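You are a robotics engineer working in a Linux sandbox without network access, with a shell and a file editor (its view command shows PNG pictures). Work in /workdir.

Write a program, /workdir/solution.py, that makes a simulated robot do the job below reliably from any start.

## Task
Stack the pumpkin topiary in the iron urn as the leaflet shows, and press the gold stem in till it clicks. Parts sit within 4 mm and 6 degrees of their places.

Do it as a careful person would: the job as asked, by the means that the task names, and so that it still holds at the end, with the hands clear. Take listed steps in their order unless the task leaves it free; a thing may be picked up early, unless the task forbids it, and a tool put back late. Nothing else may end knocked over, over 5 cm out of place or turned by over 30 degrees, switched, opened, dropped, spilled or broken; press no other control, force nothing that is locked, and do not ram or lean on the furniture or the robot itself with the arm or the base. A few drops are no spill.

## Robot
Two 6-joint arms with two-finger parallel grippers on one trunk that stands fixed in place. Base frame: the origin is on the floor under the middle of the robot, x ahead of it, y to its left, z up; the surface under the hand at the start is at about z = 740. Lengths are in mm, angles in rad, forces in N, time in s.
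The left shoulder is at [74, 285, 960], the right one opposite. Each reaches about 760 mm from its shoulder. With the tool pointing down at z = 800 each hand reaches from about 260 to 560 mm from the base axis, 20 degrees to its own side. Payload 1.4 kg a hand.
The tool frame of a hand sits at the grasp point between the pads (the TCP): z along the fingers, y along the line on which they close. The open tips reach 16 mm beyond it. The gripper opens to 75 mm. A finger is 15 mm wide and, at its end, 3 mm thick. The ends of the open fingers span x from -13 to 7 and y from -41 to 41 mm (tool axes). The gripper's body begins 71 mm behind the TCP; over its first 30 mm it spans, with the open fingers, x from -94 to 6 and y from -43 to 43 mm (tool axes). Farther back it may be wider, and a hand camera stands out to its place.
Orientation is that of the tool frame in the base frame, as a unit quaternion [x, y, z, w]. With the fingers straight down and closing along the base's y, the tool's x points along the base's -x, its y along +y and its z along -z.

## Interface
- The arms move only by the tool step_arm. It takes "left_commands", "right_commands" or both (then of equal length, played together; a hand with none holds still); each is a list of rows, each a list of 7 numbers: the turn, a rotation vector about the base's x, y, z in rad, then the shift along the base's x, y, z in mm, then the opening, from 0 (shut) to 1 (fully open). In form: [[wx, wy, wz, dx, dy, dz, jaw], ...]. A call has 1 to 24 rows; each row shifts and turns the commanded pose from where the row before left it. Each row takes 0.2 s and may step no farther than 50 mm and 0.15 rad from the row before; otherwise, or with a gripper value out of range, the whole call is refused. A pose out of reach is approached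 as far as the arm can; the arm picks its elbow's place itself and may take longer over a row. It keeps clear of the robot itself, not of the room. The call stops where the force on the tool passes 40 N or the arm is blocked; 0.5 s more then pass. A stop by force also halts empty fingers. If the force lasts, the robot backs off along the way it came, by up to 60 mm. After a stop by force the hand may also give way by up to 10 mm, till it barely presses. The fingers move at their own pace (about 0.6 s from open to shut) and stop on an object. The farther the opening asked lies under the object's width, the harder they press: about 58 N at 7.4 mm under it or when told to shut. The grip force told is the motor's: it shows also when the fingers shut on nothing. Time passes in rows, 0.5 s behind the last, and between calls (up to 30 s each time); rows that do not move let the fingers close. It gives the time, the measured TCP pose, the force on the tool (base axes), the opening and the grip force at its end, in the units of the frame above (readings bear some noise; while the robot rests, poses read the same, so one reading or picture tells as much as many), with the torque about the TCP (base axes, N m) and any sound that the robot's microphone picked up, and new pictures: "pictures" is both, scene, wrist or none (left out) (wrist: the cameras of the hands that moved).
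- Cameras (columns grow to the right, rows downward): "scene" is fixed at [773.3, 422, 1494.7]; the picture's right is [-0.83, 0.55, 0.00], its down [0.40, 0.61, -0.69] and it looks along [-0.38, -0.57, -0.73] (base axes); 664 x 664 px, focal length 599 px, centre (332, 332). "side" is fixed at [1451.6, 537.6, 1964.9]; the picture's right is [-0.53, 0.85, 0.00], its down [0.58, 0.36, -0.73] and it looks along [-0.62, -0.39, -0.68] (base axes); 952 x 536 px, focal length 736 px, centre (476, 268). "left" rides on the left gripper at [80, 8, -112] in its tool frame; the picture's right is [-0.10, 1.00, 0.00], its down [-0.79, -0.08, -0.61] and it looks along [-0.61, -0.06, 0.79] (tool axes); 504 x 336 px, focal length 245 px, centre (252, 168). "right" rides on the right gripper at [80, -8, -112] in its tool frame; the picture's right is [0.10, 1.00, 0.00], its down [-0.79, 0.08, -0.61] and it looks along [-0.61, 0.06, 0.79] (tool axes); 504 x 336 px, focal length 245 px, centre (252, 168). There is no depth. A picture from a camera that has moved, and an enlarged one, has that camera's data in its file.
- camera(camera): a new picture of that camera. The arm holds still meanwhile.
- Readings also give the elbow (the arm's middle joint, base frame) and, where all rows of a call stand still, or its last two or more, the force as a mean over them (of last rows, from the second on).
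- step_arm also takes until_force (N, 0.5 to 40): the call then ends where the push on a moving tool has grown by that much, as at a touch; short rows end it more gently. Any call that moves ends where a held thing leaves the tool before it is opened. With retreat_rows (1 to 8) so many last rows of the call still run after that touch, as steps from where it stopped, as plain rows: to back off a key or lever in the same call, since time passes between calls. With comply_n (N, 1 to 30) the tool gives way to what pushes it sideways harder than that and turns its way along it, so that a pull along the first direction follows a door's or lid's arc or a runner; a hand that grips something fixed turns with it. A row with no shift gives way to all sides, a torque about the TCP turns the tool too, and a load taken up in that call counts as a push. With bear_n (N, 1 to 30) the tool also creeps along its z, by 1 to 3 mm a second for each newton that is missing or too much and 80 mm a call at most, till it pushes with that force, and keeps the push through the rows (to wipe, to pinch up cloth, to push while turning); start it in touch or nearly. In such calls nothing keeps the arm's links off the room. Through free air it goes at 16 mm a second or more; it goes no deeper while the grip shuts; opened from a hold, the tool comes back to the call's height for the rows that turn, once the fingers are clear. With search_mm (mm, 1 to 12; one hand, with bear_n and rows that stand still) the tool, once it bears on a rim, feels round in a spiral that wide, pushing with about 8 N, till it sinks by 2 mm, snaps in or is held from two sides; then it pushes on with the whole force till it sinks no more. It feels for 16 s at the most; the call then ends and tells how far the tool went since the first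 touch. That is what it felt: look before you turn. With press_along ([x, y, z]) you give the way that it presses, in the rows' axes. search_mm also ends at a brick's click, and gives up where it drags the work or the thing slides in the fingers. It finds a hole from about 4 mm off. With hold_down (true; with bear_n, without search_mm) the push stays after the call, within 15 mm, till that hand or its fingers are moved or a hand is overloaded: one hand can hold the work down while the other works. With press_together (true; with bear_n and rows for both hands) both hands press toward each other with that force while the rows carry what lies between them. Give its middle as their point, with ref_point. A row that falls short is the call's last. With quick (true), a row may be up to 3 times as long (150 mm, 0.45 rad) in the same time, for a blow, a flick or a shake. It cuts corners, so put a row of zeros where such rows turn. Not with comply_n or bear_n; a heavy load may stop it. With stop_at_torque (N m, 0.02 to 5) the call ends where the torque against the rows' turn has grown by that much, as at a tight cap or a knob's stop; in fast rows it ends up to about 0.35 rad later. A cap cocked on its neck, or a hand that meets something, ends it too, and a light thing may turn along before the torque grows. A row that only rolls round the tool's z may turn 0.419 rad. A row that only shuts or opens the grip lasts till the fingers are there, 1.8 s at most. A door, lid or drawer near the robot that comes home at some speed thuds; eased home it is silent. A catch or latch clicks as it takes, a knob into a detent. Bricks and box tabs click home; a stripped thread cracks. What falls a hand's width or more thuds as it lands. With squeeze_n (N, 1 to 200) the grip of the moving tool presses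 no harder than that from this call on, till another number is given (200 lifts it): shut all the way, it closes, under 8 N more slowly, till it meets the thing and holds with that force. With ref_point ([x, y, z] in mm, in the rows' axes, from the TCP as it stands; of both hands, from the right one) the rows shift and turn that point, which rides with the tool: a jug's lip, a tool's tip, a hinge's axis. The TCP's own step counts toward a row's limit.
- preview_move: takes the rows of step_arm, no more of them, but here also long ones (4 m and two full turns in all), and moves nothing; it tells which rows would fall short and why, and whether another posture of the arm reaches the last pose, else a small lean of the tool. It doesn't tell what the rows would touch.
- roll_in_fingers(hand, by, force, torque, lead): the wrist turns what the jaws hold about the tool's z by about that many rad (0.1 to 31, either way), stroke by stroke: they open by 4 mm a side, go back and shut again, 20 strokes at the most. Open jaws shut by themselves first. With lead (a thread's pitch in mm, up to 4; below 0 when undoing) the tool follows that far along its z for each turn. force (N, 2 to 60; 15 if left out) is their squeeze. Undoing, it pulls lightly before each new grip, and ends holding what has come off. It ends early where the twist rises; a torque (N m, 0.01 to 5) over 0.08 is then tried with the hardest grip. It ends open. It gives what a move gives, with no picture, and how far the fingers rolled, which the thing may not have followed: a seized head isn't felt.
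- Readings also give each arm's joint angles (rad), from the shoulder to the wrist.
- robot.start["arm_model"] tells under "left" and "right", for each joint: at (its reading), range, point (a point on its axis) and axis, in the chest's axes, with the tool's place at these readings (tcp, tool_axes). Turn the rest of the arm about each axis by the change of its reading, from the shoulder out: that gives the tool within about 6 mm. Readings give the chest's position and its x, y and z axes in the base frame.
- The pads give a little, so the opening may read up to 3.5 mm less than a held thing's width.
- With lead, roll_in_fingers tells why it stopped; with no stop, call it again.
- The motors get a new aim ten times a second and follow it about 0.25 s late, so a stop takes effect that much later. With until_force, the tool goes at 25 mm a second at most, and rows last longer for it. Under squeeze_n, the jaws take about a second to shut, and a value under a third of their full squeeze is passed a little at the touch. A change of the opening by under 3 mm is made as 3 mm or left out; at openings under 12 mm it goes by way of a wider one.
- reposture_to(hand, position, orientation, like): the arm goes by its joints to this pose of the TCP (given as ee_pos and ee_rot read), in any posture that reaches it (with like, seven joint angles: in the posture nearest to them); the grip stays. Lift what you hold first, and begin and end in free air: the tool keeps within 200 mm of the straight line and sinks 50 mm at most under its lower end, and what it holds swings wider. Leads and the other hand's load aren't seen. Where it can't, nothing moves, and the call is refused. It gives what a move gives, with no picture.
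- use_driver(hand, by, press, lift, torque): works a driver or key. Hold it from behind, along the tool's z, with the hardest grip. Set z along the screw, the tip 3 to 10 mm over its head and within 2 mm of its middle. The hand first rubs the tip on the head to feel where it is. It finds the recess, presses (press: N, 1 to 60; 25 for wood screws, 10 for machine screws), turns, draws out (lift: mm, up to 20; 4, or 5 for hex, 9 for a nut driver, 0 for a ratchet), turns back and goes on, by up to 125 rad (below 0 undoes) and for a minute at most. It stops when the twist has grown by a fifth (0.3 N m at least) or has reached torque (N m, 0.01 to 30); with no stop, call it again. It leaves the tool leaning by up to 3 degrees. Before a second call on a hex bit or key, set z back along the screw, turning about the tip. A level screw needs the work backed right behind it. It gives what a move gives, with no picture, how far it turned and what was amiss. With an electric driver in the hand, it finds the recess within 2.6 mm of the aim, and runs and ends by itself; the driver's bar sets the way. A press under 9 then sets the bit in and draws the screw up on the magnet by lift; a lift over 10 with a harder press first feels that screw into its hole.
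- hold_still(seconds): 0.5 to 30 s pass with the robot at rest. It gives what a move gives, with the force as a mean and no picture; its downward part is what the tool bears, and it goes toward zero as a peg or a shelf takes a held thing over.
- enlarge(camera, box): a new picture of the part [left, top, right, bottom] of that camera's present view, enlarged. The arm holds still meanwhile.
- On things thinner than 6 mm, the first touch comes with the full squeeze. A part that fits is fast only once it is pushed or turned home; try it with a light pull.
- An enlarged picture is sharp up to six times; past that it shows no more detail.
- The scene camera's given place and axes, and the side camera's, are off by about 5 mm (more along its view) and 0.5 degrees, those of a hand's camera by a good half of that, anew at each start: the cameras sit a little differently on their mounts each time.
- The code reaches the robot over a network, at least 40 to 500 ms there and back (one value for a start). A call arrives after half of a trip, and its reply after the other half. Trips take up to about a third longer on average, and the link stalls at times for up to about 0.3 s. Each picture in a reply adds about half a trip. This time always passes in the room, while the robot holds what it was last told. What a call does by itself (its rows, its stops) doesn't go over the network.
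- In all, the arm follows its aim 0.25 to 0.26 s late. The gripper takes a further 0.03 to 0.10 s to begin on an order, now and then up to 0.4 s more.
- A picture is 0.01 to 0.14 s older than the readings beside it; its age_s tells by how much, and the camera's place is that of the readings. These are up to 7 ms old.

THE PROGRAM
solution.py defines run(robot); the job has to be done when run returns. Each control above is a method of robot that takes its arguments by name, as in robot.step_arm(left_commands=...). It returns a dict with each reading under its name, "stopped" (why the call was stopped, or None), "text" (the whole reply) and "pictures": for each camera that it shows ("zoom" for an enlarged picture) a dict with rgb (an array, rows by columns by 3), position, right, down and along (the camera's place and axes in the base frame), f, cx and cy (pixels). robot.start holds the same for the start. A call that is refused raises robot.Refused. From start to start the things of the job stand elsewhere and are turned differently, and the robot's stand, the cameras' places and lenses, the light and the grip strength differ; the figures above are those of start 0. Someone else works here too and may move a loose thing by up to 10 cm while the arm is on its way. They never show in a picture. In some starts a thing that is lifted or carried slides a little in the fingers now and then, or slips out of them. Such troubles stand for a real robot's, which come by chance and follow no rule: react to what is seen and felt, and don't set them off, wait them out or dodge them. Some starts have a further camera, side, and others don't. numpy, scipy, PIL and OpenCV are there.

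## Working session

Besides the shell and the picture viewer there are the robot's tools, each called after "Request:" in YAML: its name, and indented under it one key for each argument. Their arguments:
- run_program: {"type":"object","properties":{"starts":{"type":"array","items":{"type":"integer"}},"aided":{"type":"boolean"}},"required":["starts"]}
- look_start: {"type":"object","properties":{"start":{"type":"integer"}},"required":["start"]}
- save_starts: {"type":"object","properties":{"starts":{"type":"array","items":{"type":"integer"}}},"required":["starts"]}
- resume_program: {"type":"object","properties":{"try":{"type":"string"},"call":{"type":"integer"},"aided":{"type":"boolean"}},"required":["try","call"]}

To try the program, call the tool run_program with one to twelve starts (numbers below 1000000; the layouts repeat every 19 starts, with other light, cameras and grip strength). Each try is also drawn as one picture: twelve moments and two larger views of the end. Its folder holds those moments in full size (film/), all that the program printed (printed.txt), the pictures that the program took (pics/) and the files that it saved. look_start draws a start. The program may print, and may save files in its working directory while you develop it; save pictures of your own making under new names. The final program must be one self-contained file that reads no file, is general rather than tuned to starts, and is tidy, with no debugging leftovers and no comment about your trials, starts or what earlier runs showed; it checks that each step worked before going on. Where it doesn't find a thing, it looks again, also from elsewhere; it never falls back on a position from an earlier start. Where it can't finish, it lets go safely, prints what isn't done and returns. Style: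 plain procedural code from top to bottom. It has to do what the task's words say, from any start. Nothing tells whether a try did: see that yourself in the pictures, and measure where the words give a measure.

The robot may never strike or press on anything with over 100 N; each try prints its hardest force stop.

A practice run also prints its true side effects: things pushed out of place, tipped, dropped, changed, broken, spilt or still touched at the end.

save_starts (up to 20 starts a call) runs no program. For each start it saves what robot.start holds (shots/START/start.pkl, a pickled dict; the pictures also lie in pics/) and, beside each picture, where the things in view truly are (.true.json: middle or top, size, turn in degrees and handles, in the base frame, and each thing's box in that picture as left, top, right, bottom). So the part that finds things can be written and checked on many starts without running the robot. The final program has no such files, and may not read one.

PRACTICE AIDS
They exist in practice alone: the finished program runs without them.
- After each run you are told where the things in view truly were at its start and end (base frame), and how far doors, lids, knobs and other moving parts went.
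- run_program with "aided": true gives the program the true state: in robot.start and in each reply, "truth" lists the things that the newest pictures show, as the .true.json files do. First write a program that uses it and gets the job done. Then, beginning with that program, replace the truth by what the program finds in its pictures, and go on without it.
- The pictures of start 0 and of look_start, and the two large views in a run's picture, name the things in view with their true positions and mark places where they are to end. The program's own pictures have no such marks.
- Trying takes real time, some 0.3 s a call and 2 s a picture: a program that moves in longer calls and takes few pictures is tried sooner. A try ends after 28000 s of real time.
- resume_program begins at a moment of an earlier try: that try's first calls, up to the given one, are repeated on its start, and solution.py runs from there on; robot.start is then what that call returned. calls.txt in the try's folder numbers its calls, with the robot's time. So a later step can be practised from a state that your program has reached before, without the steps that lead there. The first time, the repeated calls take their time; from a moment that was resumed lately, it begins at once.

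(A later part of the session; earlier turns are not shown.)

```bash
cd /workdir && cat parts/3_estimate.py parts/4_vision.py
```

```text
# ---------------------------------------------------------------- the joint estimate

THINGS = tuple(MESHES)
CAMERAS = ("scene", "side", "left", "right")
TOOL = {hand: hand + " tool" for hand in SIDE}
UNKNOWNS = THINGS + CAMERAS + tuple(f"{hand} {part}" for hand in SIDE
                                    for part in ("base", "joints", "sag", "tool"))
SLOT = {name: slice(6 * i, 6 * i + 6) for i, name in enumerate(UNKNOWNS)}

now = {}        # the robot and its latest readings
lenses = {}     # camera -> the focal length, centre and size of its whole picture
poses = {}      # frame -> its pose in its parent; things that are not found yet have none
parents = {}    # frame -> the frame that carries it, or None for the room
errors = {}     # an arm's joint offsets, and how much its joints sag under weight
covariance = np.zeros((6 * len(UNKNOWNS),) * 2)


def doubt(across, along, tilt, turn):
    """Standard deviations of a pose: mm across and along z, degrees of tilt and of turn."""
    return np.array([across, across, along, tilt * DEG, tilt * DEG, turn * DEG])


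TOOL_PLAY = doubt(0.55, 0.55, 0.2, 0.2)


def loosen(name, deviations):
    covariance[SLOT[name], SLOT[name]] += np.diag(np.square(deviations))


def assume(name, local, parent, deviations):
    """Start a frame's estimate afresh."""
    poses[name], parents[name] = local, parent
    covariance[SLOT[name]] = covariance[:, SLOT[name]] = 0
    loosen(name, deviations)


def camera_pose(picture):
    u, _, v = np.linalg.svd(np.c_[picture["right"], picture["down"], picture["along"]])
    return pose(u @ v, picture["position"])


def read_pose(hand):
    return pose(Rotation.from_quat(now[hand + "_ee_rot"]).as_matrix(), now[hand + "_ee_pos"])


def read_joints(hand):
    """The joint angles as read; the tool's pose tells them with more digits than the list."""
    listed = np.array(now[hand + "_joint angles"])[[0, 1, 3, 4, 5, 6]] - (0, 0, 0, 0, np.pi / 2, 0)
    listed *= (-SIDE[hand], 1, 1, 1, SIDE[hand], SIDE[hand])
    solved = solve_joints(inv(shoulder(hand)) @ read_pose(hand))
    return solved if np.abs(solved - listed).max() < 0.03 else listed


def begin(robot):
    for table in (now, lenses, poses, parents, errors):
        table.clear()
    covariance[:] = 0
    now.update(robot.start, robot=robot, clicked=False, failed={})
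    now.update({hand + " jaw": FULL_OPENING for hand in SIDE})
    for camera, picture in robot.start["pictures"].items():
        lenses[camera] = {"f": picture["f"], "centre": np.array([picture["cx"], picture["cy"]]),
                          "size": np.array(picture["rgb"].shape[1::-1])}
        if camera in SIDE:
            mount = inv(read_pose(camera)) @ camera_pose(picture)
            assume(camera, mount, TOOL[camera], doubt(3, 3.5, 0.35, 0.35))
        else:
            assume(camera, camera_pose(picture), None, doubt(6, 7, 0.5, 0.5))
    for hand in SIDE:
        assume(hand + " base", shoulder(hand), None, doubt(8, 8, 1.0, 0.5))
        assume(TOOL[hand], np.eye(4), hand + " base", TOOL_PLAY)
        errors[hand + " joints"], errors[hand + " sag"] = np.zeros(6), np.zeros(6)
        loosen(hand + " joints", np.array([1.2, 1.5, 1.5, 3, 2.5, 4.5]) * DEG)
        loosen(hand + " sag", np.array([0, 0.5, 0.5, 1, 1, 0]) * DEG)


def take_readings(reply):
    """Note a reply. What is known of a tool's play fades as the tool moves on."""
    before = {hand: read_pose(hand) for hand in SIDE}
    now.update(reply)
    now["clicked"] |= bool(re.search("heard:.*(snap|click)", reply["text"]))
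    for hand, tool in TOOL.items():
        step = gap(before[hand], read_pose(hand))
        moved = norm(step[:3]) + 250 * norm(step[3:])
        if moved > 1:
            kept = np.exp(-moved / 200) * 0.97
            poses[tool] = nudged(np.eye(4), kept * gap(np.eye(4), poses[tool]))
            covariance[SLOT[tool]] *= kept
            covariance[:, SLOT[tool]] *= kept
            loosen(tool, TOOL_PLAY * np.sqrt(1 - kept ** 2))
    return reply


def joint_axes(links):
    return np.stack([links[..., i, :3, axis] for i, axis in enumerate(JOINT_AXES)], -2)


def levers(joints):
    """The lever of the gripper's weight about each joint, in units of 300 mm."""
    links = link_frames(joints)
    arms = carry(links[..., 6, :, :], [(-44, 0, -100)]) - links[..., :6, :3, 3]
    return np.cross(arms, joint_axes(links))[..., 2] / 300


def joint_error(hand, joints):
    return errors[hand + " joints"] + errors[hand + " sag"] * levers(joints)


def true_links(hand, joints):
    return poses[hand + " base"] @ link_frames(joints + joint_error(hand, joints))


def joints_for(hand, tool):
    """The joint readings at which the tool truly stands at this pose."""
    true = solve_joints(inv(poses[hand + " base"]) @ tool @ inv(poses[TOOL[hand]]))
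    return true - joint_error(hand, true - errors[hand + " joints"])


def twist_of(parent, frame):
    """How a frame's six unknowns move it in the room, as a twist about the room's origin."""
    axes = parent[:3, :3]
    return np.block([[axes, crossing(frame[:3, 3]) @ axes], [np.zeros((3, 3)), axes]])


def locate(name):
    """A frame's pose in the room, and its twist for a change of each unknown."""
    if name is None:
        return np.eye(4), np.zeros((6, len(covariance)))
    parent, twists = locate(parents[name])
    if name in TOOL.values():
        hand = name.split()[0]
        joints = read_joints(hand)
        links = true_links(hand, joints)
        axes, parent = joint_axes(links), links[6]
        twists[:, SLOT[hand + " joints"]] = np.c_[np.cross(links[:6, :3, 3], axes), axes].T
        twists[:, SLOT[hand + " sag"]] = twists[:, SLOT[hand + " joints"]] * levers(joints)
    frame = parent @ poses[name]
    twists[:, SLOT[name]] = twist_of(parent, frame)
    return frame, twists


def where(name):
    return locate(name)[0]


def relative(name, reference):
    """A frame's pose in another one, and the nudge it gets from a change of each unknown."""
    (frame, twists), (base, base_twists) = locate(name), locate(reference)
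    return inv(base) @ frame, inv(twist_of(base, frame)) @ (twists - base_twists)


def hand_over(name, parent):
    """From now on the thing moves with another parent; it stays where it is."""
    poses[name], nudges = relative(name, parent)
    parents[name] = parent
    covariance[SLOT[name]] = nudges @ covariance
    covariance[:, SLOT[name]] = covariance @ nudges.T


def absorb(name, reference, seen, weight, pull, noise):
    """Take in a measured relative pose, given by its fit's normal equations at `seen`."""
    applied = np.zeros(len(covariance))
    for _ in range(3):
        expected, nudges = relative(name, reference)
        spread = covariance @ nudges.T
        soften = inv(np.eye(6) + weight @ (nudges @ spread + noise))
        total = spread @ soften @ (weight @ (gap(expected, seen) + nudges @ applied) + pull)
        for frame in poses:
            poses[frame] = nudged(poses[frame], (total - applied)[SLOT[frame]])
        for key in errors:
            errors[key] += (total - applied)[SLOT[key]]
        applied = total
    learned = spread @ soften @ weight @ spread.T
    covariance[:] -= (learned + learned.T) / 2


def found():
    return [name for name in THINGS if name in poses and parents[name] in (None, *poses)]


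def balls_at(hand, joints, balls):
    """The centres of an arm's balls in the room, for one posture or a stack of them."""
    frames = true_links(hand, joints)[..., balls[:, 0].astype(int), :, :]
    return (frames[..., :3, :3] @ balls[:, 1:4, None])[..., 0] + frames[..., :3, 3]


# ---------------------------------------------------------------- pictures

# Hues as (log red/green, log blue/green), counted from a neutral grey.
GREY_FROM_TABLE = np.array([0.11, -0.08])
HUES = {"urn": (-0.08, -0.4), "red": (0.75, -0.21), "yellow": (0.2, -0.66),
        "brown": (0.3, -0.27), "orange": (0.53, -0.57), "green": (-0.11, -0.24),
        "gold": (0.22, -0.48), "wood": (0.19, -0.33)}


def snapshot(camera, box=None):
    """A new picture, whole or enlarged, prepared for edges and colours."""
    if box is None:
        shot = take_readings(now["robot"].camera(camera=camera))["pictures"][camera]
    else:
        shot = take_readings(now["robot"].enlarge(camera=camera, box=box))["pictures"]["zoom"]
    logs = np.log(cv2.GaussianBlur(shot["rgb"].astype(np.float32), (0, 0), 0.8) + 12)
    light = logs.mean(2, keepdims=True)
    picture = {"camera": camera, "f": shot["f"], "centre": np.array([shot["cx"], shot["cy"]]),
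               "size": np.array(logs.shape[1::-1]), "contrast": 2 * logs - 1.4 * light,
               "colour": np.dstack([logs[..., ::2] - logs[..., 1:2], light]), "tints": {}}
    if "table" not in lenses[camera]:
        colours = picture["colour"].reshape(-1, 3)
        blue = colours[:, 1] - colours[:, 0]
        lenses[camera]["table"] = np.median(colours[blue > np.percentile(blue, 93) - 0.06], 0)
    picture["colour"] -= lenses[camera]["table"]
    return picture


def paint_of(name):
    first = name.split()[0]
    return ("dark" if name in TOOL.values() else "white" if first in ("white", "leaflet")
            else first if first in HUES else "wood")


def tint(picture, paint):
    """For each pixel, how well it matches a colour, from 0 to 1."""
    if paint not in picture["tints"]:
        hue, light = picture["colour"][..., :2] - GREY_FROM_TABLE, picture["colour"][..., 2]
        if paint in HUES:
            a, b = HUES[paint]
            length = np.hypot(a, b)
            misfit = np.hypot((hue @ (a, b) / length ** 2 - 1) / 0.3,
                              hue @ (b, -a) / length / (0.03 + 0.07 * length))
        elif paint == "white":
            misfit = np.hypot(norm(hue - (0.03, -0.06), axis=2) / 0.06, np.minimum(light, 0) / 0.3)
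        elif paint == "dark":
            misfit = np.hypot(norm(hue, axis=2) / 0.1, np.maximum(light + 0.8, 0) / 0.2)
        else:
            misfit = norm(hue + GREY_FROM_TABLE, axis=2) / 0.04
        picture["tints"][paint] = np.minimum(1.6 * np.exp(-misfit ** 2 / 2), 1).astype(np.float32)
    return picture["tints"][paint]


def project(lens, points):
    return points[..., :2] / np.maximum(points[..., 2:], 1) * lens["f"] + lens["centre"]


def in_view(lens, pixels, border=0):
    return ((pixels > border) & (pixels < lens["size"] - border)).all(-1)


def sample(image, pixels):
    """The image's values at an array (rows, columns, 2) of places."""
    return cv2.remap(image, (pixels - 0.5).astype(np.float32), None, cv2.INTER_LINEAR)


def mesh_of(name):
    return MESHES[name] if name in MESHES else fingers_mesh(now[name.split()[0] + "_opening"])


def scenery(camera):
    """All that can block a camera's view, in its frame: named meshes, and the arms' balls."""
    into = inv(where(camera))
    solids = [(name, mesh_of(name), into @ where(name)) for name in found() + list(TOOL.values())]
    solids += [(None, GRIPPER_BODY, into @ where(tool)) for tool in TOOL.values()]
    solids.append((None, PLATFORM_MESH, into @ PLATFORM))
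    balls = []
    for hand in SIDE:
        thick = arm_balls(hand, 0)
        thick = thick[thick[:, 4] > 30]
        balls.append(np.c_[carry(into, balls_at(hand, read_joints(hand), thick)), thick[:, 4]])
    return [(name, carry(frame, mesh["points"]), mesh["faces"])
            for name, mesh, frame in solids], np.vstack(balls)


def pass_balls(points, balls):
    """Which of the sight lines to these points run through one of the balls."""
    share = np.clip(points @ balls[:, :3].T / (points ** 2).sum(1, keepdims=True), 0, 1)
    return (norm(share[..., None] * points[:, None] - balls[:, :3], axis=2) < balls[:, 3]).any(1)


def pass_mesh(points, corners, faces):
    """Which of the sight lines to these points run through a mesh."""
    middle = corners.mean(0)
    near = pass_balls(points, np.r_[middle, norm(corners - middle, axis=1).max()][None])
    if near.any():
        triangles = corners[faces]
        duals = np.cross(triangles[:, [1, 2, 0]], triangles[:, [2, 0, 1]])
        volume = (triangles[:, 0] * duals[:, 0]).sum(1)
        duals = (duals[volume < 0] / volume[volume < 0, None, None]).astype(np.float32)
        a, b, c = (points[near].astype(np.float32) @ duals[:, i].T for i in range(3))
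        near[near] = ((a > 0) & (b > 0) & (c > 0) & (a + b + c > 1)).any(1)
    return near


def outline(picture, name, seen, blockers):
    """Points on the visible outline of a thing at a pose in the camera's frame, or None."""
    mesh = mesh_of(name)
    corners = carry(seen, mesh["points"])
    pixels = project(picture, corners)
    if corners[:, 2].min() < 20 or not in_view(picture, pixels).any():
        return None
    a, b, c = pixels[mesh["faces"]].transpose(1, 2, 0)
    front = (b - a)[0] * (c - a)[1] < (b - a)[1] * (c - a)[0]
    first, second = front[mesh["edges"][:, 2:]].T
    drawn = (first != second) | (mesh["crease"] & first)
    ends = np.where(first[:, None], mesh["edges"][:, :2], mesh["edges"][:, 1::-1])[drawn]
    runs = pixels[ends[:, 1]] - pixels[ends[:, 0]]
    lengths = norm(runs, axis=1) + 1e-9
    pitch = max(2.5, lengths.sum() / 320)
    marks = np.arange(pitch / 2, lengths.sum(), pitch)
    edge = np.searchsorted(np.cumsum(lengths), marks)
    share = ((np.cumsum(lengths)[edge] - marks) / lengths[edge])[:, None]
    points = corners[ends[edge, 0]] * share + corners[ends[edge, 1]] * (1 - share)
    normals = np.c_[-runs[edge, 1], runs[edge, 0]] / lengths[edge, None]
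    probes = (points + np.c_[0.03 * normals, np.zeros(len(edge))]) * (1 - 1 / points[:, 2:])
    shown = ~pass_mesh(probes, corners, mesh["faces"])
    possible = shown.sum()
    shown &= in_view(picture, project(picture, points), 4) & ~pass_balls(probes, blockers[1])
    for other, other_corners, faces in blockers[0]:
        if other != name and shown.any():
            shown[shown] = ~pass_mesh(probes[shown], other_corners, faces)
    if shown.sum() < max(16, 0.15 * possible):
        return None
    return {"points": carry(inv(seen), points[shown]), "normals": normals[shown],
            "paint": mesh["paint"][drawn][edge][shown], "share": shown.sum() / possible}


def search(picture, name, line, expected, spread):
    """Slide the outline over the picture to where it best encloses the thing's colour."""
    points = carry(expected, line["points"])
    middle = points.mean(0)
    scale = picture["f"] / middle[2]
    to_pixels = scale * np.c_[np.eye(2), -middle[:2] / middle[2]]
    to_pixels = np.c_[to_pixels, -to_pixels @ crossing(middle - expected[:3, 3])]
    cell = max(1.0, 0.7 * scale)
    blur = to_pixels @ spread @ to_pixels.T
    reach = int(min(3.5 * np.sqrt(np.diag(blur).max()) / cell, 110))
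    if line["paint"].sum() < 12 or reach < 3:
        return 0.0, expected
    inset = max(1.5, 2.0 * scale)
    pad = reach + 4
    small = cv2.resize(tint(picture, paint_of(name)), None, fx=1 / cell, fy=1 / cell,
                       interpolation=cv2.INTER_AREA)
    small = np.pad(small, pad)
    pixels, normals = project(picture, points)[line["paint"]], line["normals"][line["paint"]]
    score = np.zeros((2 * reach + 1,) * 2, np.float32)
    for sign in (1, -1):
        for u, v in ((pixels - sign * inset * normals) / cell).astype(int) + pad - reach:
            score += sign / len(pixels) * small[v:v + len(score), u:u + len(score)]
    offsets = cell * np.c_[tuple(grid(*[np.arange(-reach, reach + 1)] * 2)[::-1])]
    settle = inv(blur + np.eye(2) * cell ** 2 / 4)
    score = score.ravel() - 0.01 * (offsets @ settle * offsets).sum(1)
    best = score.argmax()
    return score[best], nudged(expected, spread @ to_pixels.T @ settle @ offsets[best])


def find_edges(picture, pixels, normals, width):
    """The offset along each normal to the likeliest edge, and how clear that edge is."""
    steps = np.arange(-int(2.5 * width + 4), int(2.5 * width + 4) + 1.0)
    lines = pixels[:, None] + normals[:, None] * steps[:, None]
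    sideways = (normals[:, ::-1] * (-1, 1))[:, None]
    profile = sum(sample(picture["contrast"], lines + k * sideways) for k in (-1.2, 0, 1.2)) / 3
    slope = norm(profile[:, 2:] - profile[:, :-2], axis=2)
    before, peak, after = slope[:, :-2], slope[:, 1:-1], slope[:, 2:]
    merit = np.minimum(peak, 0.5) * (peak > before) * (peak >= after)
    merit = merit * np.exp(-(steps[2:-2] / width) ** 2 / 2)
    best = np.arange(len(pixels)), merit.argmax(1)
    fine = (before - after)[best] / (2 * (before + after - 2 * peak)[best] - 1e-9)
    return steps[2:-2][best[1]] + np.clip(fine, -0.5, 0.5), np.clip(merit[best] / 0.13 - 0.3, 0, 1)


def fit_outline(picture, name, seen, expected, spread, blockers):
    """Draw a thing's outline onto the picture's edges; tells how well it lies there."""
    scale = picture["f"] / seen[2, 3]
    size = np.ptp(mesh_of(name)["points"], axis=0).max()
    final = max(0.9, 0.3 * scale)
    first = scale * (0.7 + size / 2 * np.sqrt(np.diag(spread)[3:].max()))
    for count, width in enumerate(np.geomspace(np.clip(first, 2 * final, 12), final, 8)):
        if count in (0, 4):
            line = outline(picture, name, seen, blockers)
            if line is None:
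                return None
        points, normals = carry(seen, line["points"]), line["normals"]
        pixels = project(picture, points)
        offset, clarity = find_edges(picture, pixels, normals, 1.3 * width)
        push = np.c_[normals, -(normals * points[:, :2]).sum(1) / points[:, 2]]
        push *= picture["f"] / points[:, 2:]
        rows = np.c_[push, np.cross(points - seen[:3, 3], push)]
        trust = clarity / (width ** 2 + offset ** 2) * min(1, 150 / len(offset))
        weight, pull = rows.T @ (rows * trust[:, None]), rows.T @ (trust * offset)
        linearised, so_far = seen, gap(expected, seen)
        total = spread @ np.linalg.solve(np.eye(6) + weight @ spread, pull + weight @ so_far)
        seen = nudged(expected, total)
    inside = (pixels - max(1.5, 1.5 * scale) * normals)[line["paint"]]
    colour = sample(tint(picture, paint_of(name)), inside[None]).mean() if len(inside) > 11 else 1
    support = (clarity * np.exp(-(offset / final) ** 2 / 2)).mean()
    return {"support": support, "colour": colour, "merit": support + 0.5 * min(colour, 0.4),
            "surprise": total @ np.linalg.solve(spread, total), "share": line["share"],
            "measured": (linearised, weight, pull)}


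def model_noise(picture, name, seen):
    """What no fit gets rid of: slight errors of shape, which look most like depth and tilt."""
    distance = norm(seen[:3, 3])
    along = np.outer(seen[:3, 3], seen[:3, 3]) / distance ** 2
    slip = 0.1 + 0.15 * distance / picture["f"]
    share = slip / np.cbrt(np.ptp(mesh_of(name)["points"], axis=0).prod())
    noise = np.diag([slip ** 2] * 3 + [(0.003 + share) ** 2] * 3)
    noise[:3, :3] += along * (2 * distance * share) ** 2
    noise[3:, 3:] += (np.eye(3) - along) * (3 * share) ** 2
    return noise


def best_fit(picture, name, guesses, slack, blockers):
    """The best fit of a thing's outline near any of the guesses, given extra slack; or None."""
    before, starts, fits = poses[name], [], []
    for guess in guesses:
        poses[name] = guess
        expected, nudges = relative(name, picture["camera"])
        line = outline(picture, name, expected, blockers)
        if line is not None:
            noise, own = model_noise(picture, name, expected), nudges[:, SLOT[name]] * slack
            spread = nudges @ covariance @ nudges.T + own @ own.T + noise
            score, seen = search(picture, name, line, expected, spread)
            starts.append((score, seen, expected, spread, guess, noise))
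            if norm(gap(seen, expected)[:3]) > 0.8:     # colour misleads where wood is before wood
                starts.append((-1, expected, expected, spread, guess, noise))
    poses[name] = before
    for _, seen, expected, spread, guess, noise in sorted(starts, key=lambda start: -start[0])[:6]:
        fit = fit_outline(picture, name, seen, expected, spread, blockers)
        if fit:
            fits.append({**fit, "guess": guess, "noise": noise, "slack": slack})
    return max(fits, key=lambda fit: fit["merit"] - (fit["surprise"] > 30), default=None)


def freedom(name):
    """How far a thing may shift unnoticed: in the fingers, on a support or on the table."""
    if name in TOOL.values():
        return TOOL_PLAY
    if parents[name] in TOOL.values():
        return doubt(2, 2, 7, 7)
    if parents[name]:
        return doubt(0.8, 0.5, 1.2 if name in DOWELS else 0.3, 5)
    return doubt(3, 0.5, 3, 8) if kind(name) in ("stem", "dowel") else doubt(2.5, 0, 0, 4)


def accept(picture, name, fit):
    poses[name] = fit["guess"]
    loosen(name, fit["slack"])
    absorb(name, picture["camera"], *fit["measured"], fit["noise"])


def sight(picture, name):
    """Look for a thing where it is expected, and refine the estimate by it if it is there."""
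    blockers = scenery(picture["camera"])
    fit = best_fit(picture, name, [poses[name]], np.zeros(6), blockers)
    if fit and (fit["surprise"] > 12 or fit["support"] < 0.6):
        shifted = best_fit(picture, name, [poses[name]], freedom(name), blockers)
        if fit["surprise"] > 12 or (shifted and shifted["support"] > fit["support"] + 0.1):
            fit = shifted
    if fit and fit["support"] < 0.78 and parents[name] in TOOL.values():
        lower_down = inv(where(parents[name])) @ shift(0, 0, [-9, -15, -21]) @ where(name)
        slid = best_fit(picture, name, lower_down, freedom(name), blockers)
        if slid and slid["support"] > max(fit["support"] + 0.13, 0.8) and slid["surprise"] < 8:
            fit = slid
    if not fit or fit["merit"] < 0.6 + 0.05 * fit["slack"].any() or fit["surprise"] > 25:
        return False
    accept(picture, name, fit)
    return True


def sight_all(picture, last=()):
    """Refine the estimate by all the things that show large enough; returns their names."""
    into, sizes = inv(where(picture["camera"])), {}
    for name in found():
        pixels = project(picture, carry(into @ where(name), MESHES[name]["points"]))
        if name != "leaflet" and in_view(picture, pixels).mean() > 0.25:
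            sizes[name] = np.ptp(pixels, axis=0).max()
    order = sorted(sizes, key=lambda name: (name in last, -sizes[name]))
    return {name for name in order if sizes[name] > 28 and sight(picture, name)}


def box_around(camera, points, margin):
    """The part of a camera's view that shows these points with a margin in mm, or None."""
    lens, points = lenses[camera], carry(inv(where(camera)), points)
    pixels = project(lens, points)
    if points[:, 2].min() < 20 or in_view(lens, pixels).mean() < 0.3:
        return None
    scale = lens["f"] / points[:, 2].mean()
    half = np.ptp(pixels, axis=0) / 2 + margin * scale
    half = lens["size"] / 2 * min(1, max((2 * half / lens["size"]).max(), 1 / 6, scale / 5))
    middle = np.clip((pixels.min(0) + pixels.max(0)) / 2, half, lens["size"] - half)
    return [int(value) for value in np.r_[middle - half, middle + half].round()]


def look(camera, *names, margin=15):
    """Take a close picture of these things and refine the estimate; returns what was seen."""
    points = np.vstack([carry(where(name), MESHES[name]["points"]) for name in names])
    box = box_around(camera, points, margin)
    return set() if box is None else sight_all(snapshot(camera, box), names)
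```

```bash
cd /workdir && cat parts/8_job.py
```

```text
# ---------------------------------------------------------------- the job

# The leaflet's steps: each part, and the height of its place over the urn's foot.
STACK = (("middle dowel", 79.5), ("red collar", 98), ("orange pumpkin", 112),
         ("second dowel", 145.5), ("yellow collar", 164), ("white pumpkin", 178),
         ("third dowel", 205.5), ("brown collar", 224), ("green pumpkin", 238), ("gold stem", 278))
ON_TABLE = ("red collar", "yellow collar", "orange pumpkin", "urn", "white pumpkin",
            "green pumpkin", "brown collar", "dowel holder", "stem rest")
TABLE_MIDDLE = np.array([450.0, 0.0, TABLE])


def fixed_cameras():
    return [camera for camera in lenses if camera not in SIDE]


def watch(hand, target, keep_off, ahead=()):
    """Bring an arm to a high posture on its own side, with its camera on the target."""
    return any(travel(hand, joints) for joints in viewpoints(hand, target, keep_off, ahead)[:5])


def stack_parts():
    return ["urn"] + [name for name in found() if parents[name] == "urn"]


def stack_top():
    """The highest thing of the stack, and the middle of its top."""
    tops = [(name, carry(where(name), [(0, 0, extent(name)[2])])[0]) for name in stack_parts()]
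    return max(tops, key=lambda entry: entry[1][Z])


def rest(hand, ahead=()):
    """Take an arm out of the other one's way, to where it watches the stack."""
    target = stack_top()[1] if "urn" in poses else TABLE_MIDDLE
    return (watch(hand, target, 190, ahead) or watch(hand, target, 110, ahead)
            or watch(hand, TABLE_MIDDLE + (0, 400 * SIDE[hand], 0), 0, ahead))


def move_arm(hand, tool):
    """Bring the tool to a pose far off; if the other arm is in the way, that one goes first."""
    goal, other = joints_for(hand, tool), OTHER[hand]
    if not np.isfinite(goal).all():
        return False
    ahead = np.linspace(read_joints(hand), goal, 7)[3:]
    balls = arm_balls(other, FULL_OPENING)
    if clearances(other, read_joints(other)[None], balls, ([], claim(hand, ahead)))[1].min() < 25:
        rest(other, ahead)
    return travel(hand, goal)


def search_for(names, cameras, ways=resting_poses):
    """Seek these things in a whole picture of each camera; returns those still missing."""
    for camera in cameras:
        if any(name not in poses for name in names):
            picture = snapshot(camera)
            sight_all(picture)
            for name in names:
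                if name not in poses:
                    seek(picture, name, ways)
    return [name for name in names if name not in poses]


def search_around(names, rounds, ways=resting_poses):
    """Go on seeking with the hands' cameras on ever other parts of the table."""
    for _ in range(rounds):
        for hand in SIDE:
            if any(name not in poses for name in names) and held(hand) is None:
                aside = random.uniform((-220, -60, 0), (120, 400, 0)) * (1, SIDE[hand], 1)
                watch(hand, TABLE_MIDDLE + aside, 0)
                search_for(names, [hand, "scene"], ways)
                rest(hand)
    return [name for name in names if name not in poses]


def find_stack(before):
    """The urn is sought by its moss; once that is covered, seek the stack near where it was."""
    assume("urn", before, None, doubt(30, 0.15, 0.15, 12))
    parts = stack_parts()
    return any([look(camera, *parts, margin=100) & set(parts) for camera in lenses])


def stand_in_holder(name, hole):
    assume(name, shift(hole, 0, 6), "dowel holder", doubt(0.4, 0.3, 1.0, 0.1))


def find_in_holder(name):
    """Look for a dowel in those holes of the holder that no other one is known to fill."""
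    filled = [poses[other][X, 3] for other in found() if parents[other] == "dowel holder"]
    for hole in HOLES.values():
        if all(abs(hole - x) > 20 for x in filled):
            stand_in_holder(name, hole)
            if cross_check("left", name)[name] > 1:
                return True
            del poses[name]
    return False


def find_again(name, cameras):
    """Seek a thing that isn't where it was; of the turns that look alike it keeps the nearest."""
    before = where(name) if name in found() else None
    poses.pop(name, None)
    if search_for([name], cameras + fixed_cameras()):
        return find_stack(before) if name == "urn" else name in DOWELS and find_in_holder(name)
    if before is not None and kind(name) in ("urn", "holder"):
        period = SYMMETRY[kind(name)]
        turn = heading(before) - heading(poses[name])
        poses[name] = poses[name] @ spin(Z, period * np.round(turn / period))
    return True


def survey():
    """Find the things, and get to know the arms' errors by them."""
    pictures = {camera: snapshot(camera) for camera in lenses}
    for hand in SIDE:
        sight(pictures[hand], TOOL[hand])
    places = leaflet_places()
    evidence = sum(leaflet_evidence(picture, places) for picture in pictures.values())
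    assume("leaflet", places[evidence.argmax()], None, doubt(1, 1, 1, 1))
    for name in ON_TABLE:
        seek(pictures["scene"], name)
    for hand in SIDE:
        sight_all(pictures[hand])
    for hand in SIDE:
        rest(hand)
    search_for(ON_TABLE, fixed_cameras())
    for hand in SIDE:
        watch(hand, TABLE_MIDDLE + (-40, 170 * SIDE[hand], 0), 60)
        picture = snapshot(hand)
        sight(picture, TOOL[hand])
        sight_all(picture)
        for name in ON_TABLE:
            if name not in poses:
                seek(picture, name)
        rest(hand)
    search_for(ON_TABLE, list(lenses))
    search_around(ON_TABLE, 1)
    missing = search_around([name for name in ON_TABLE if name != "stem rest"], 4)
    for name, hole in HOLES.items():
        stand_in_holder(name, hole)
    # The stem is small and much like wood, so it is sought once all else is accounted for.
    missing += search_around(search_for(["gold stem"], fixed_cameras() + list(SIDE)), 4)
    if not missing:
        now["area"] = ConvexHull([where(name)[:2, 3] for name in found()])
    return missing


def place_of(height):
    """A place on the stack: upright, over the middle of what is now its top."""
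    urn, top = where("urn"), stack_top()[1]
    return pose(urn[:3, :3], np.r_[top[:2], urn[Z, 3] + height])


def entry_of(name, height):
    """How far a part goes down from where it first meets the stack."""
    top = max(below + extent(part)[2] for part, below in (("urn", 0), *STACK) if below < height)
    return top - height - extent(name)[1]


def plan_either_way(name, height, thing, turn):
    """Plan for a part with a thing in two poses that look alike; the thing keeps the better."""
    plans = []
    for frame in (poses[thing], poses[thing] @ turn):
        poses[thing] = frame
        plans.append((best_plan(name, place_of(height), entry_of(name, height)), frame))
    plan, poses[thing] = min(plans, key=lambda entry: entry[0][0])
    return plan


def pick(hand, name, grasp):
    """Come over a thing, check that it is still there, grip it and lift it."""
    def station(number):
        return pick_stations(name, where(name) @ grasp)[number]

    set_jaw(hand, open_width(name))
    if not move_arm(hand, station(2)):
        return False
    group = [name] + ["dowel holder"] * (parents[name] == "dowel holder")
    if not look(hand, *group) & set(group) and not sight_all(snapshot(hand)) & set(group):
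        find_again(group[-1], [hand])
        return False
    if not reach(hand, station(2), 4) or not reach(hand, station(1), 2):
        return False
    if not (look(hand, name) & set(group) and has_room(hand, name, station(0))
            and reach(hand, station(0))):
        reach(hand, station(2), 3)
        return False
    support, draw = parents[name], draw_for(name)
    set_jaw(hand, 0, squeeze_n=60 if kind(name) == "stem" else 40)
    send(hand, [STILL] * 3)
    hand_over(name, TOOL[hand])
    if not holding(hand):
        let_go(hand, name, support)
        del poses[name]
        return False
    grip = grasp[:3, 3] + grasp[:3, 2] * 8
    poses[name][Y, 3] -= carry(poses[name], [grip])[0, Y]
    loosen(name, freedom(name) * (0.8 if kind(name) == "stem" else 0.35))
    if support:
        loosen(support, doubt(1, 0, 0, 1))
    if draw:
        before = where(TOOL[hand])
        reach(hand, shift(draw) @ before, 2)
        poses[support][:2, 3] += gap(before, where(TOOL[hand]))[:2]
        loosen(support, doubt(3, 0, 0, 8))
    _, over, away = pick_stations(name, where(TOOL[hand]))
    if support:
        reach(hand, over, 1.5)
    reach(hand, away, 3)
    return holding(hand)


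def lay_down(hand, name, spot, drop=0.0):
    """Put what the hand holds on the table; it may be let go a little above it."""
    if not move_arm(hand, tool_for(name, spot, drop + 30)) or not holding(hand):
        return False
    loosen(name, freedom(name) / 2)
    look(hand, name)
    if not reach(hand, tool_for(name, spot, drop + 8), 2):
        return False
    lower(hand, name, shift(0, 0, drop) @ spot, -9)
    if not holding(hand):
        return False
    let_go(hand, name, None)
    settled = pose(spot[:3, :3], np.r_[poses[name][:2, 3], spot[Z, 3]])
    assume(name, settled, None, np.minimum(resting_poses(name)[1], doubt(4.5, 0.7, 6, 10)))
    look(hand, name)
    return True


def sink(hand):
    """Bring the hand as low as it can go straight down, short of the table and of other things."""
    tools = shift(0, 0, -np.arange(0.0, 500, 4)) @ where(TOOL[hand])
    joints = joints_for(hand, tools)
    balls = np.r_[arm_balls(hand, FULL_OPENING), load_balls(hand)]
    centres, room = clearances(hand, joints, balls, surroundings(hand))
    room = np.minimum(room, centres[..., Z] - balls[:, 4] - TABLE).min(1)
    free = (room > 3) & (spare(joints) > 0)
    reach(hand, tools[max(free.argmin() - 1, 0)], 3)


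def put_aside(hand):
    """Free a hand of what it holds, if it can be done on a free spot; else forget where that is."""
    name = held(hand)
    send(hand, [STILL] * 4)
    for drop in (0, 0, 4, 4, 12, 30):
        if holding(hand):
            spots = free_spots(name, 400)
            far = norm(spots[:, :3, 3] - where(name)[:3, 3], axis=1) / 300
            cost, seat = placing_costs(hand, name, inv(poses[name])[None],
                                       (shift(0, 0, drop) @ spots, far), 16, obstacles(name))
            if np.isfinite(cost[0]) and lay_down(hand, name, shift(0, 0, -drop) @ seat[0], drop):
                return
    if holding(hand):
        rest(hand)
        sink(hand)
    del poses[name]
    set_jaw(hand, FULL_OPENING)


def cross_check(hand, *names):
    """Look at these things till two cameras have shown each; counts the views of all things."""
    views = Counter()
    for camera in [hand, OTHER[hand]] + fixed_cameras():
        if any(views[name] < 2 for name in names):
            views.update(look(camera, *names))
    return views


def line_up(hand, name, height):
    """Hold a part just over its place, by what the cameras show; returns its seat, or None."""
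    base, entry, clearance = stack_top()[0], entry_of(name, height), 14
    for _ in range(4):
        frames, penalties = seats_at(name, place_of(height), lax=True)
        penalties = penalties + [0.3 * norm(gap(where(name), frame)[3:]) for frame in frames]
        cost, seat = placing_costs(hand, name, inv(poses[name])[None], (frames, penalties), entry,
                                   obstacles(name, base))
        if not np.isfinite(cost[0]):
            return None
        turn, tool = inv(place_of(height)) @ seat[0], tool_for(name, seat[0], entry + clearance)
        step = gap(where(TOOL[hand]), tool)
        if norm(step[:3]) + 150 * norm(step[3:]) > 30:
            move_arm(hand, tool)
        if not holding(hand) or not reach(hand, tool, 2 if clearance > 5 else 1):
            return None
        loosen(name, freedom(name) * (0.5 if clearance > 5 else 0.15))
        views = cross_check(hand, name, base)
        # A dowel may be hidden by the part over it; then the rest of the stack tells where it is.
        if not any(views[part] for part in (stack_parts() if base in DOWELS else [base])):
            find_again("urn", [OTHER[hand]])
            return None
        if not views[name]:
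            return None
        miss = gap(where(name), place_of(height) @ turn)
        if clearance <= 5 and norm(miss[:2]) < 2.5 and norm(miss[3:]) < 3 * DEG:
            break
        clearance = 5 if norm(miss[:2]) < 7 and norm(miss[3:]) < 5 * DEG else 14
    return place_of(height) @ turn


def unsettle():
    """A touch may shift and turn whatever is on the stack."""
    loosen("urn", doubt(0.3, 0, 0, 0.3))
    for name in found():
        if parents[name] == "urn":
            loosen(name, freedom(name) * (0.9, 0.9, 0.2, 0.4, 0.4, 0.5))


def centre(hand, name, seat):
    """Bring a part that is on the stack onto the urn's axis, so that the play doesn't add up."""
    offset = where("urn")[:2, 3] - seat[:2, 3]
    reach(hand, tool_for(name, shift(*offset) @ seat, 0.8), 0.6)


def centre_top(hand, seat):
    """Once the stem has clicked in, the top pumpkin moves with it: set both straight."""
    stem, pumpkin = "gold stem", "green pumpkin"
    under = shift(0, 0, -extent(pumpkin)[2]) @ spin(Z, heading(relative(pumpkin, stem)[0]))
    assume(pumpkin, under, stem, doubt(0.2, 0.2, 0.3, 3))
    for _ in range(2):
        loosen(stem, freedom(stem) / 2)
        if cross_check(hand, stem, pumpkin)[pumpkin] < 2 or misfit(stem, STACK[-1][1]) < 0.3:
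            return
        centre(hand, stem, upright(where(stem), seat[Z, 3]))
        unsettle()


def insert(hand, name, height):
    """Set a held part on the stack; if it doesn't go down all the way, lift it and aim anew."""
    stem, entry = kind(name) == "stem", entry_of(name, height)
    for _ in range(5):
        if not holding(hand) or (stem and now[hand + "_opening"] > grip_width(name) + 1):
            break
        seat = line_up(hand, name, height)
        if seat is None or not reach(hand, tool_for(name, seat, entry + 3.5), 0.6):
            continue
        now["clicked"] = False
        lower(hand, name, seat, entry)
        if stem:
            press(hand, name, seat)
        unsettle()
        if now["clicked"] if stem else holding(hand) and height_over(name, seat) < 2.5:
            centre_top(hand, seat) if stem else centre(hand, name, seat)
            let_go(hand, name, "urn")
            poses[name] = upright(poses[name], height)
            loosen(name, doubt(0.5, 1.0, 1.5, 2))
            return True
        reach(hand, shift(0, 0, entry + 12 - height_over(name, seat)) @ where(TOOL[hand]), 3)
    return False


def misfit(name, height):
    """How far a part is from its place, as a share of the 4 mm and 6 degrees allowed."""
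    frame = relative(name, "urn")[0]
    return max(norm(frame[:3, 3] - (0, 0, height)) / 4, lean(frame) / (6 * DEG))


def watch_stack():
    """Keep both hands' cameras on the stack as it grows."""
    for hand in SIDE:
        points = carry(inv(where(hand)), stack_top()[1] + [(0, 0, -20), (0, 0, 50)])
        if not in_view(lenses[hand], project(lenses[hand], points), 25).all():
            rest(hand)


def recover(name, height):
    """Seek a lost part: lying on the table, fallen into its place, or leaning on something."""
    if not find_again(name, list(SIDE)):
        assume(name, shift(0, 0, height), "urn", doubt(1, 2, 3, 15))
        if cross_check("left", name)[name] > 1:
            return True
        del poses[name]
        if search_around([name], 2) and search_around([name], 4, propped_poses):
            return False
    for camera in lenses:
        look(camera, name, margin=30)
    return True


def move_part(name, height):
    """Take a part to its place, or to where it can be taken better; True if it was stacked."""
    watch_stack()
    if lying_dowel(name):
        plan = plan_either_way(name, height, name, shift(0, 0, extent(name)[2]) @ spin(X, np.pi))
    else:
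        plan = best_plan(name, place_of(height), entry_of(name, height))
    cost, hand, grasp, spot = plan
    if not np.isfinite(cost):
        for hand in SIDE:
            rest(hand)
            sight_all(snapshot(hand))
        if parents[name] is None:
            del poses[name]
        return False
    moved = pick(hand, name, grasp) and (insert(hand, name, height) if spot is None
                                         else lay_down(hand, name, spot))
    if not moved:
        now["failed"].setdefault((hand, name), []).append(grasp)
    if held(hand):
        put_aside(hand)
    stacked = moved and spot is None
    unseen = stacked and not cross_check(hand, name)[name]
    rest(hand)
    if unseen and kind(name) != "stem" and not cross_check(hand, name)[name]:
        del poses[name]
    return stacked


def add_part(name, height):
    """Bring one part to its place, and see that it sits there."""
    allowed, stem = 0.75, kind(name) == "stem"
    for _ in range(12):
        if "dowel holder" not in poses and not find_again("dowel holder", list(SIDE)):
            if search_around(["dowel holder"], 3):
                return False
        if name not in poses and not recover(name, height):
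            return False
        if parents[name] == "urn" and not stem:
            if misfit(name, height) < allowed:
                return True
            allowed = min(allowed + 0.15, 1)
        if move_part(name, height) and stem:
            return True
    return False


def run(robot):
    begin(robot)
    missing = survey()
    if missing:
        print("Not done: nothing is stacked, as these were not found:", ", ".join(missing))
        return
    # The urn's foot is square: count as its front the side that suits the stem best.
    plan_either_way(*STACK[-1], "urn", spin(Z, 90 * DEG))
    for number, (name, height) in enumerate(STACK):
        if not add_part(name, height):
            print("Not done:", ", ".join(part for part, _ in STACK[number:]))
            return
    shown = {name: height for name, height in STACK if name not in DOWELS}
    for camera in lenses:
        look(camera, "urn", *shown)
    askew = [name for name, height in shown.items() if misfit(name, height) > 1]
    if askew:
        print("Not done: the stem has clicked in, but these sit askew:", ", ".join(askew))
    else:
        print("The topiary is stacked and the stem has clicked in.")
```

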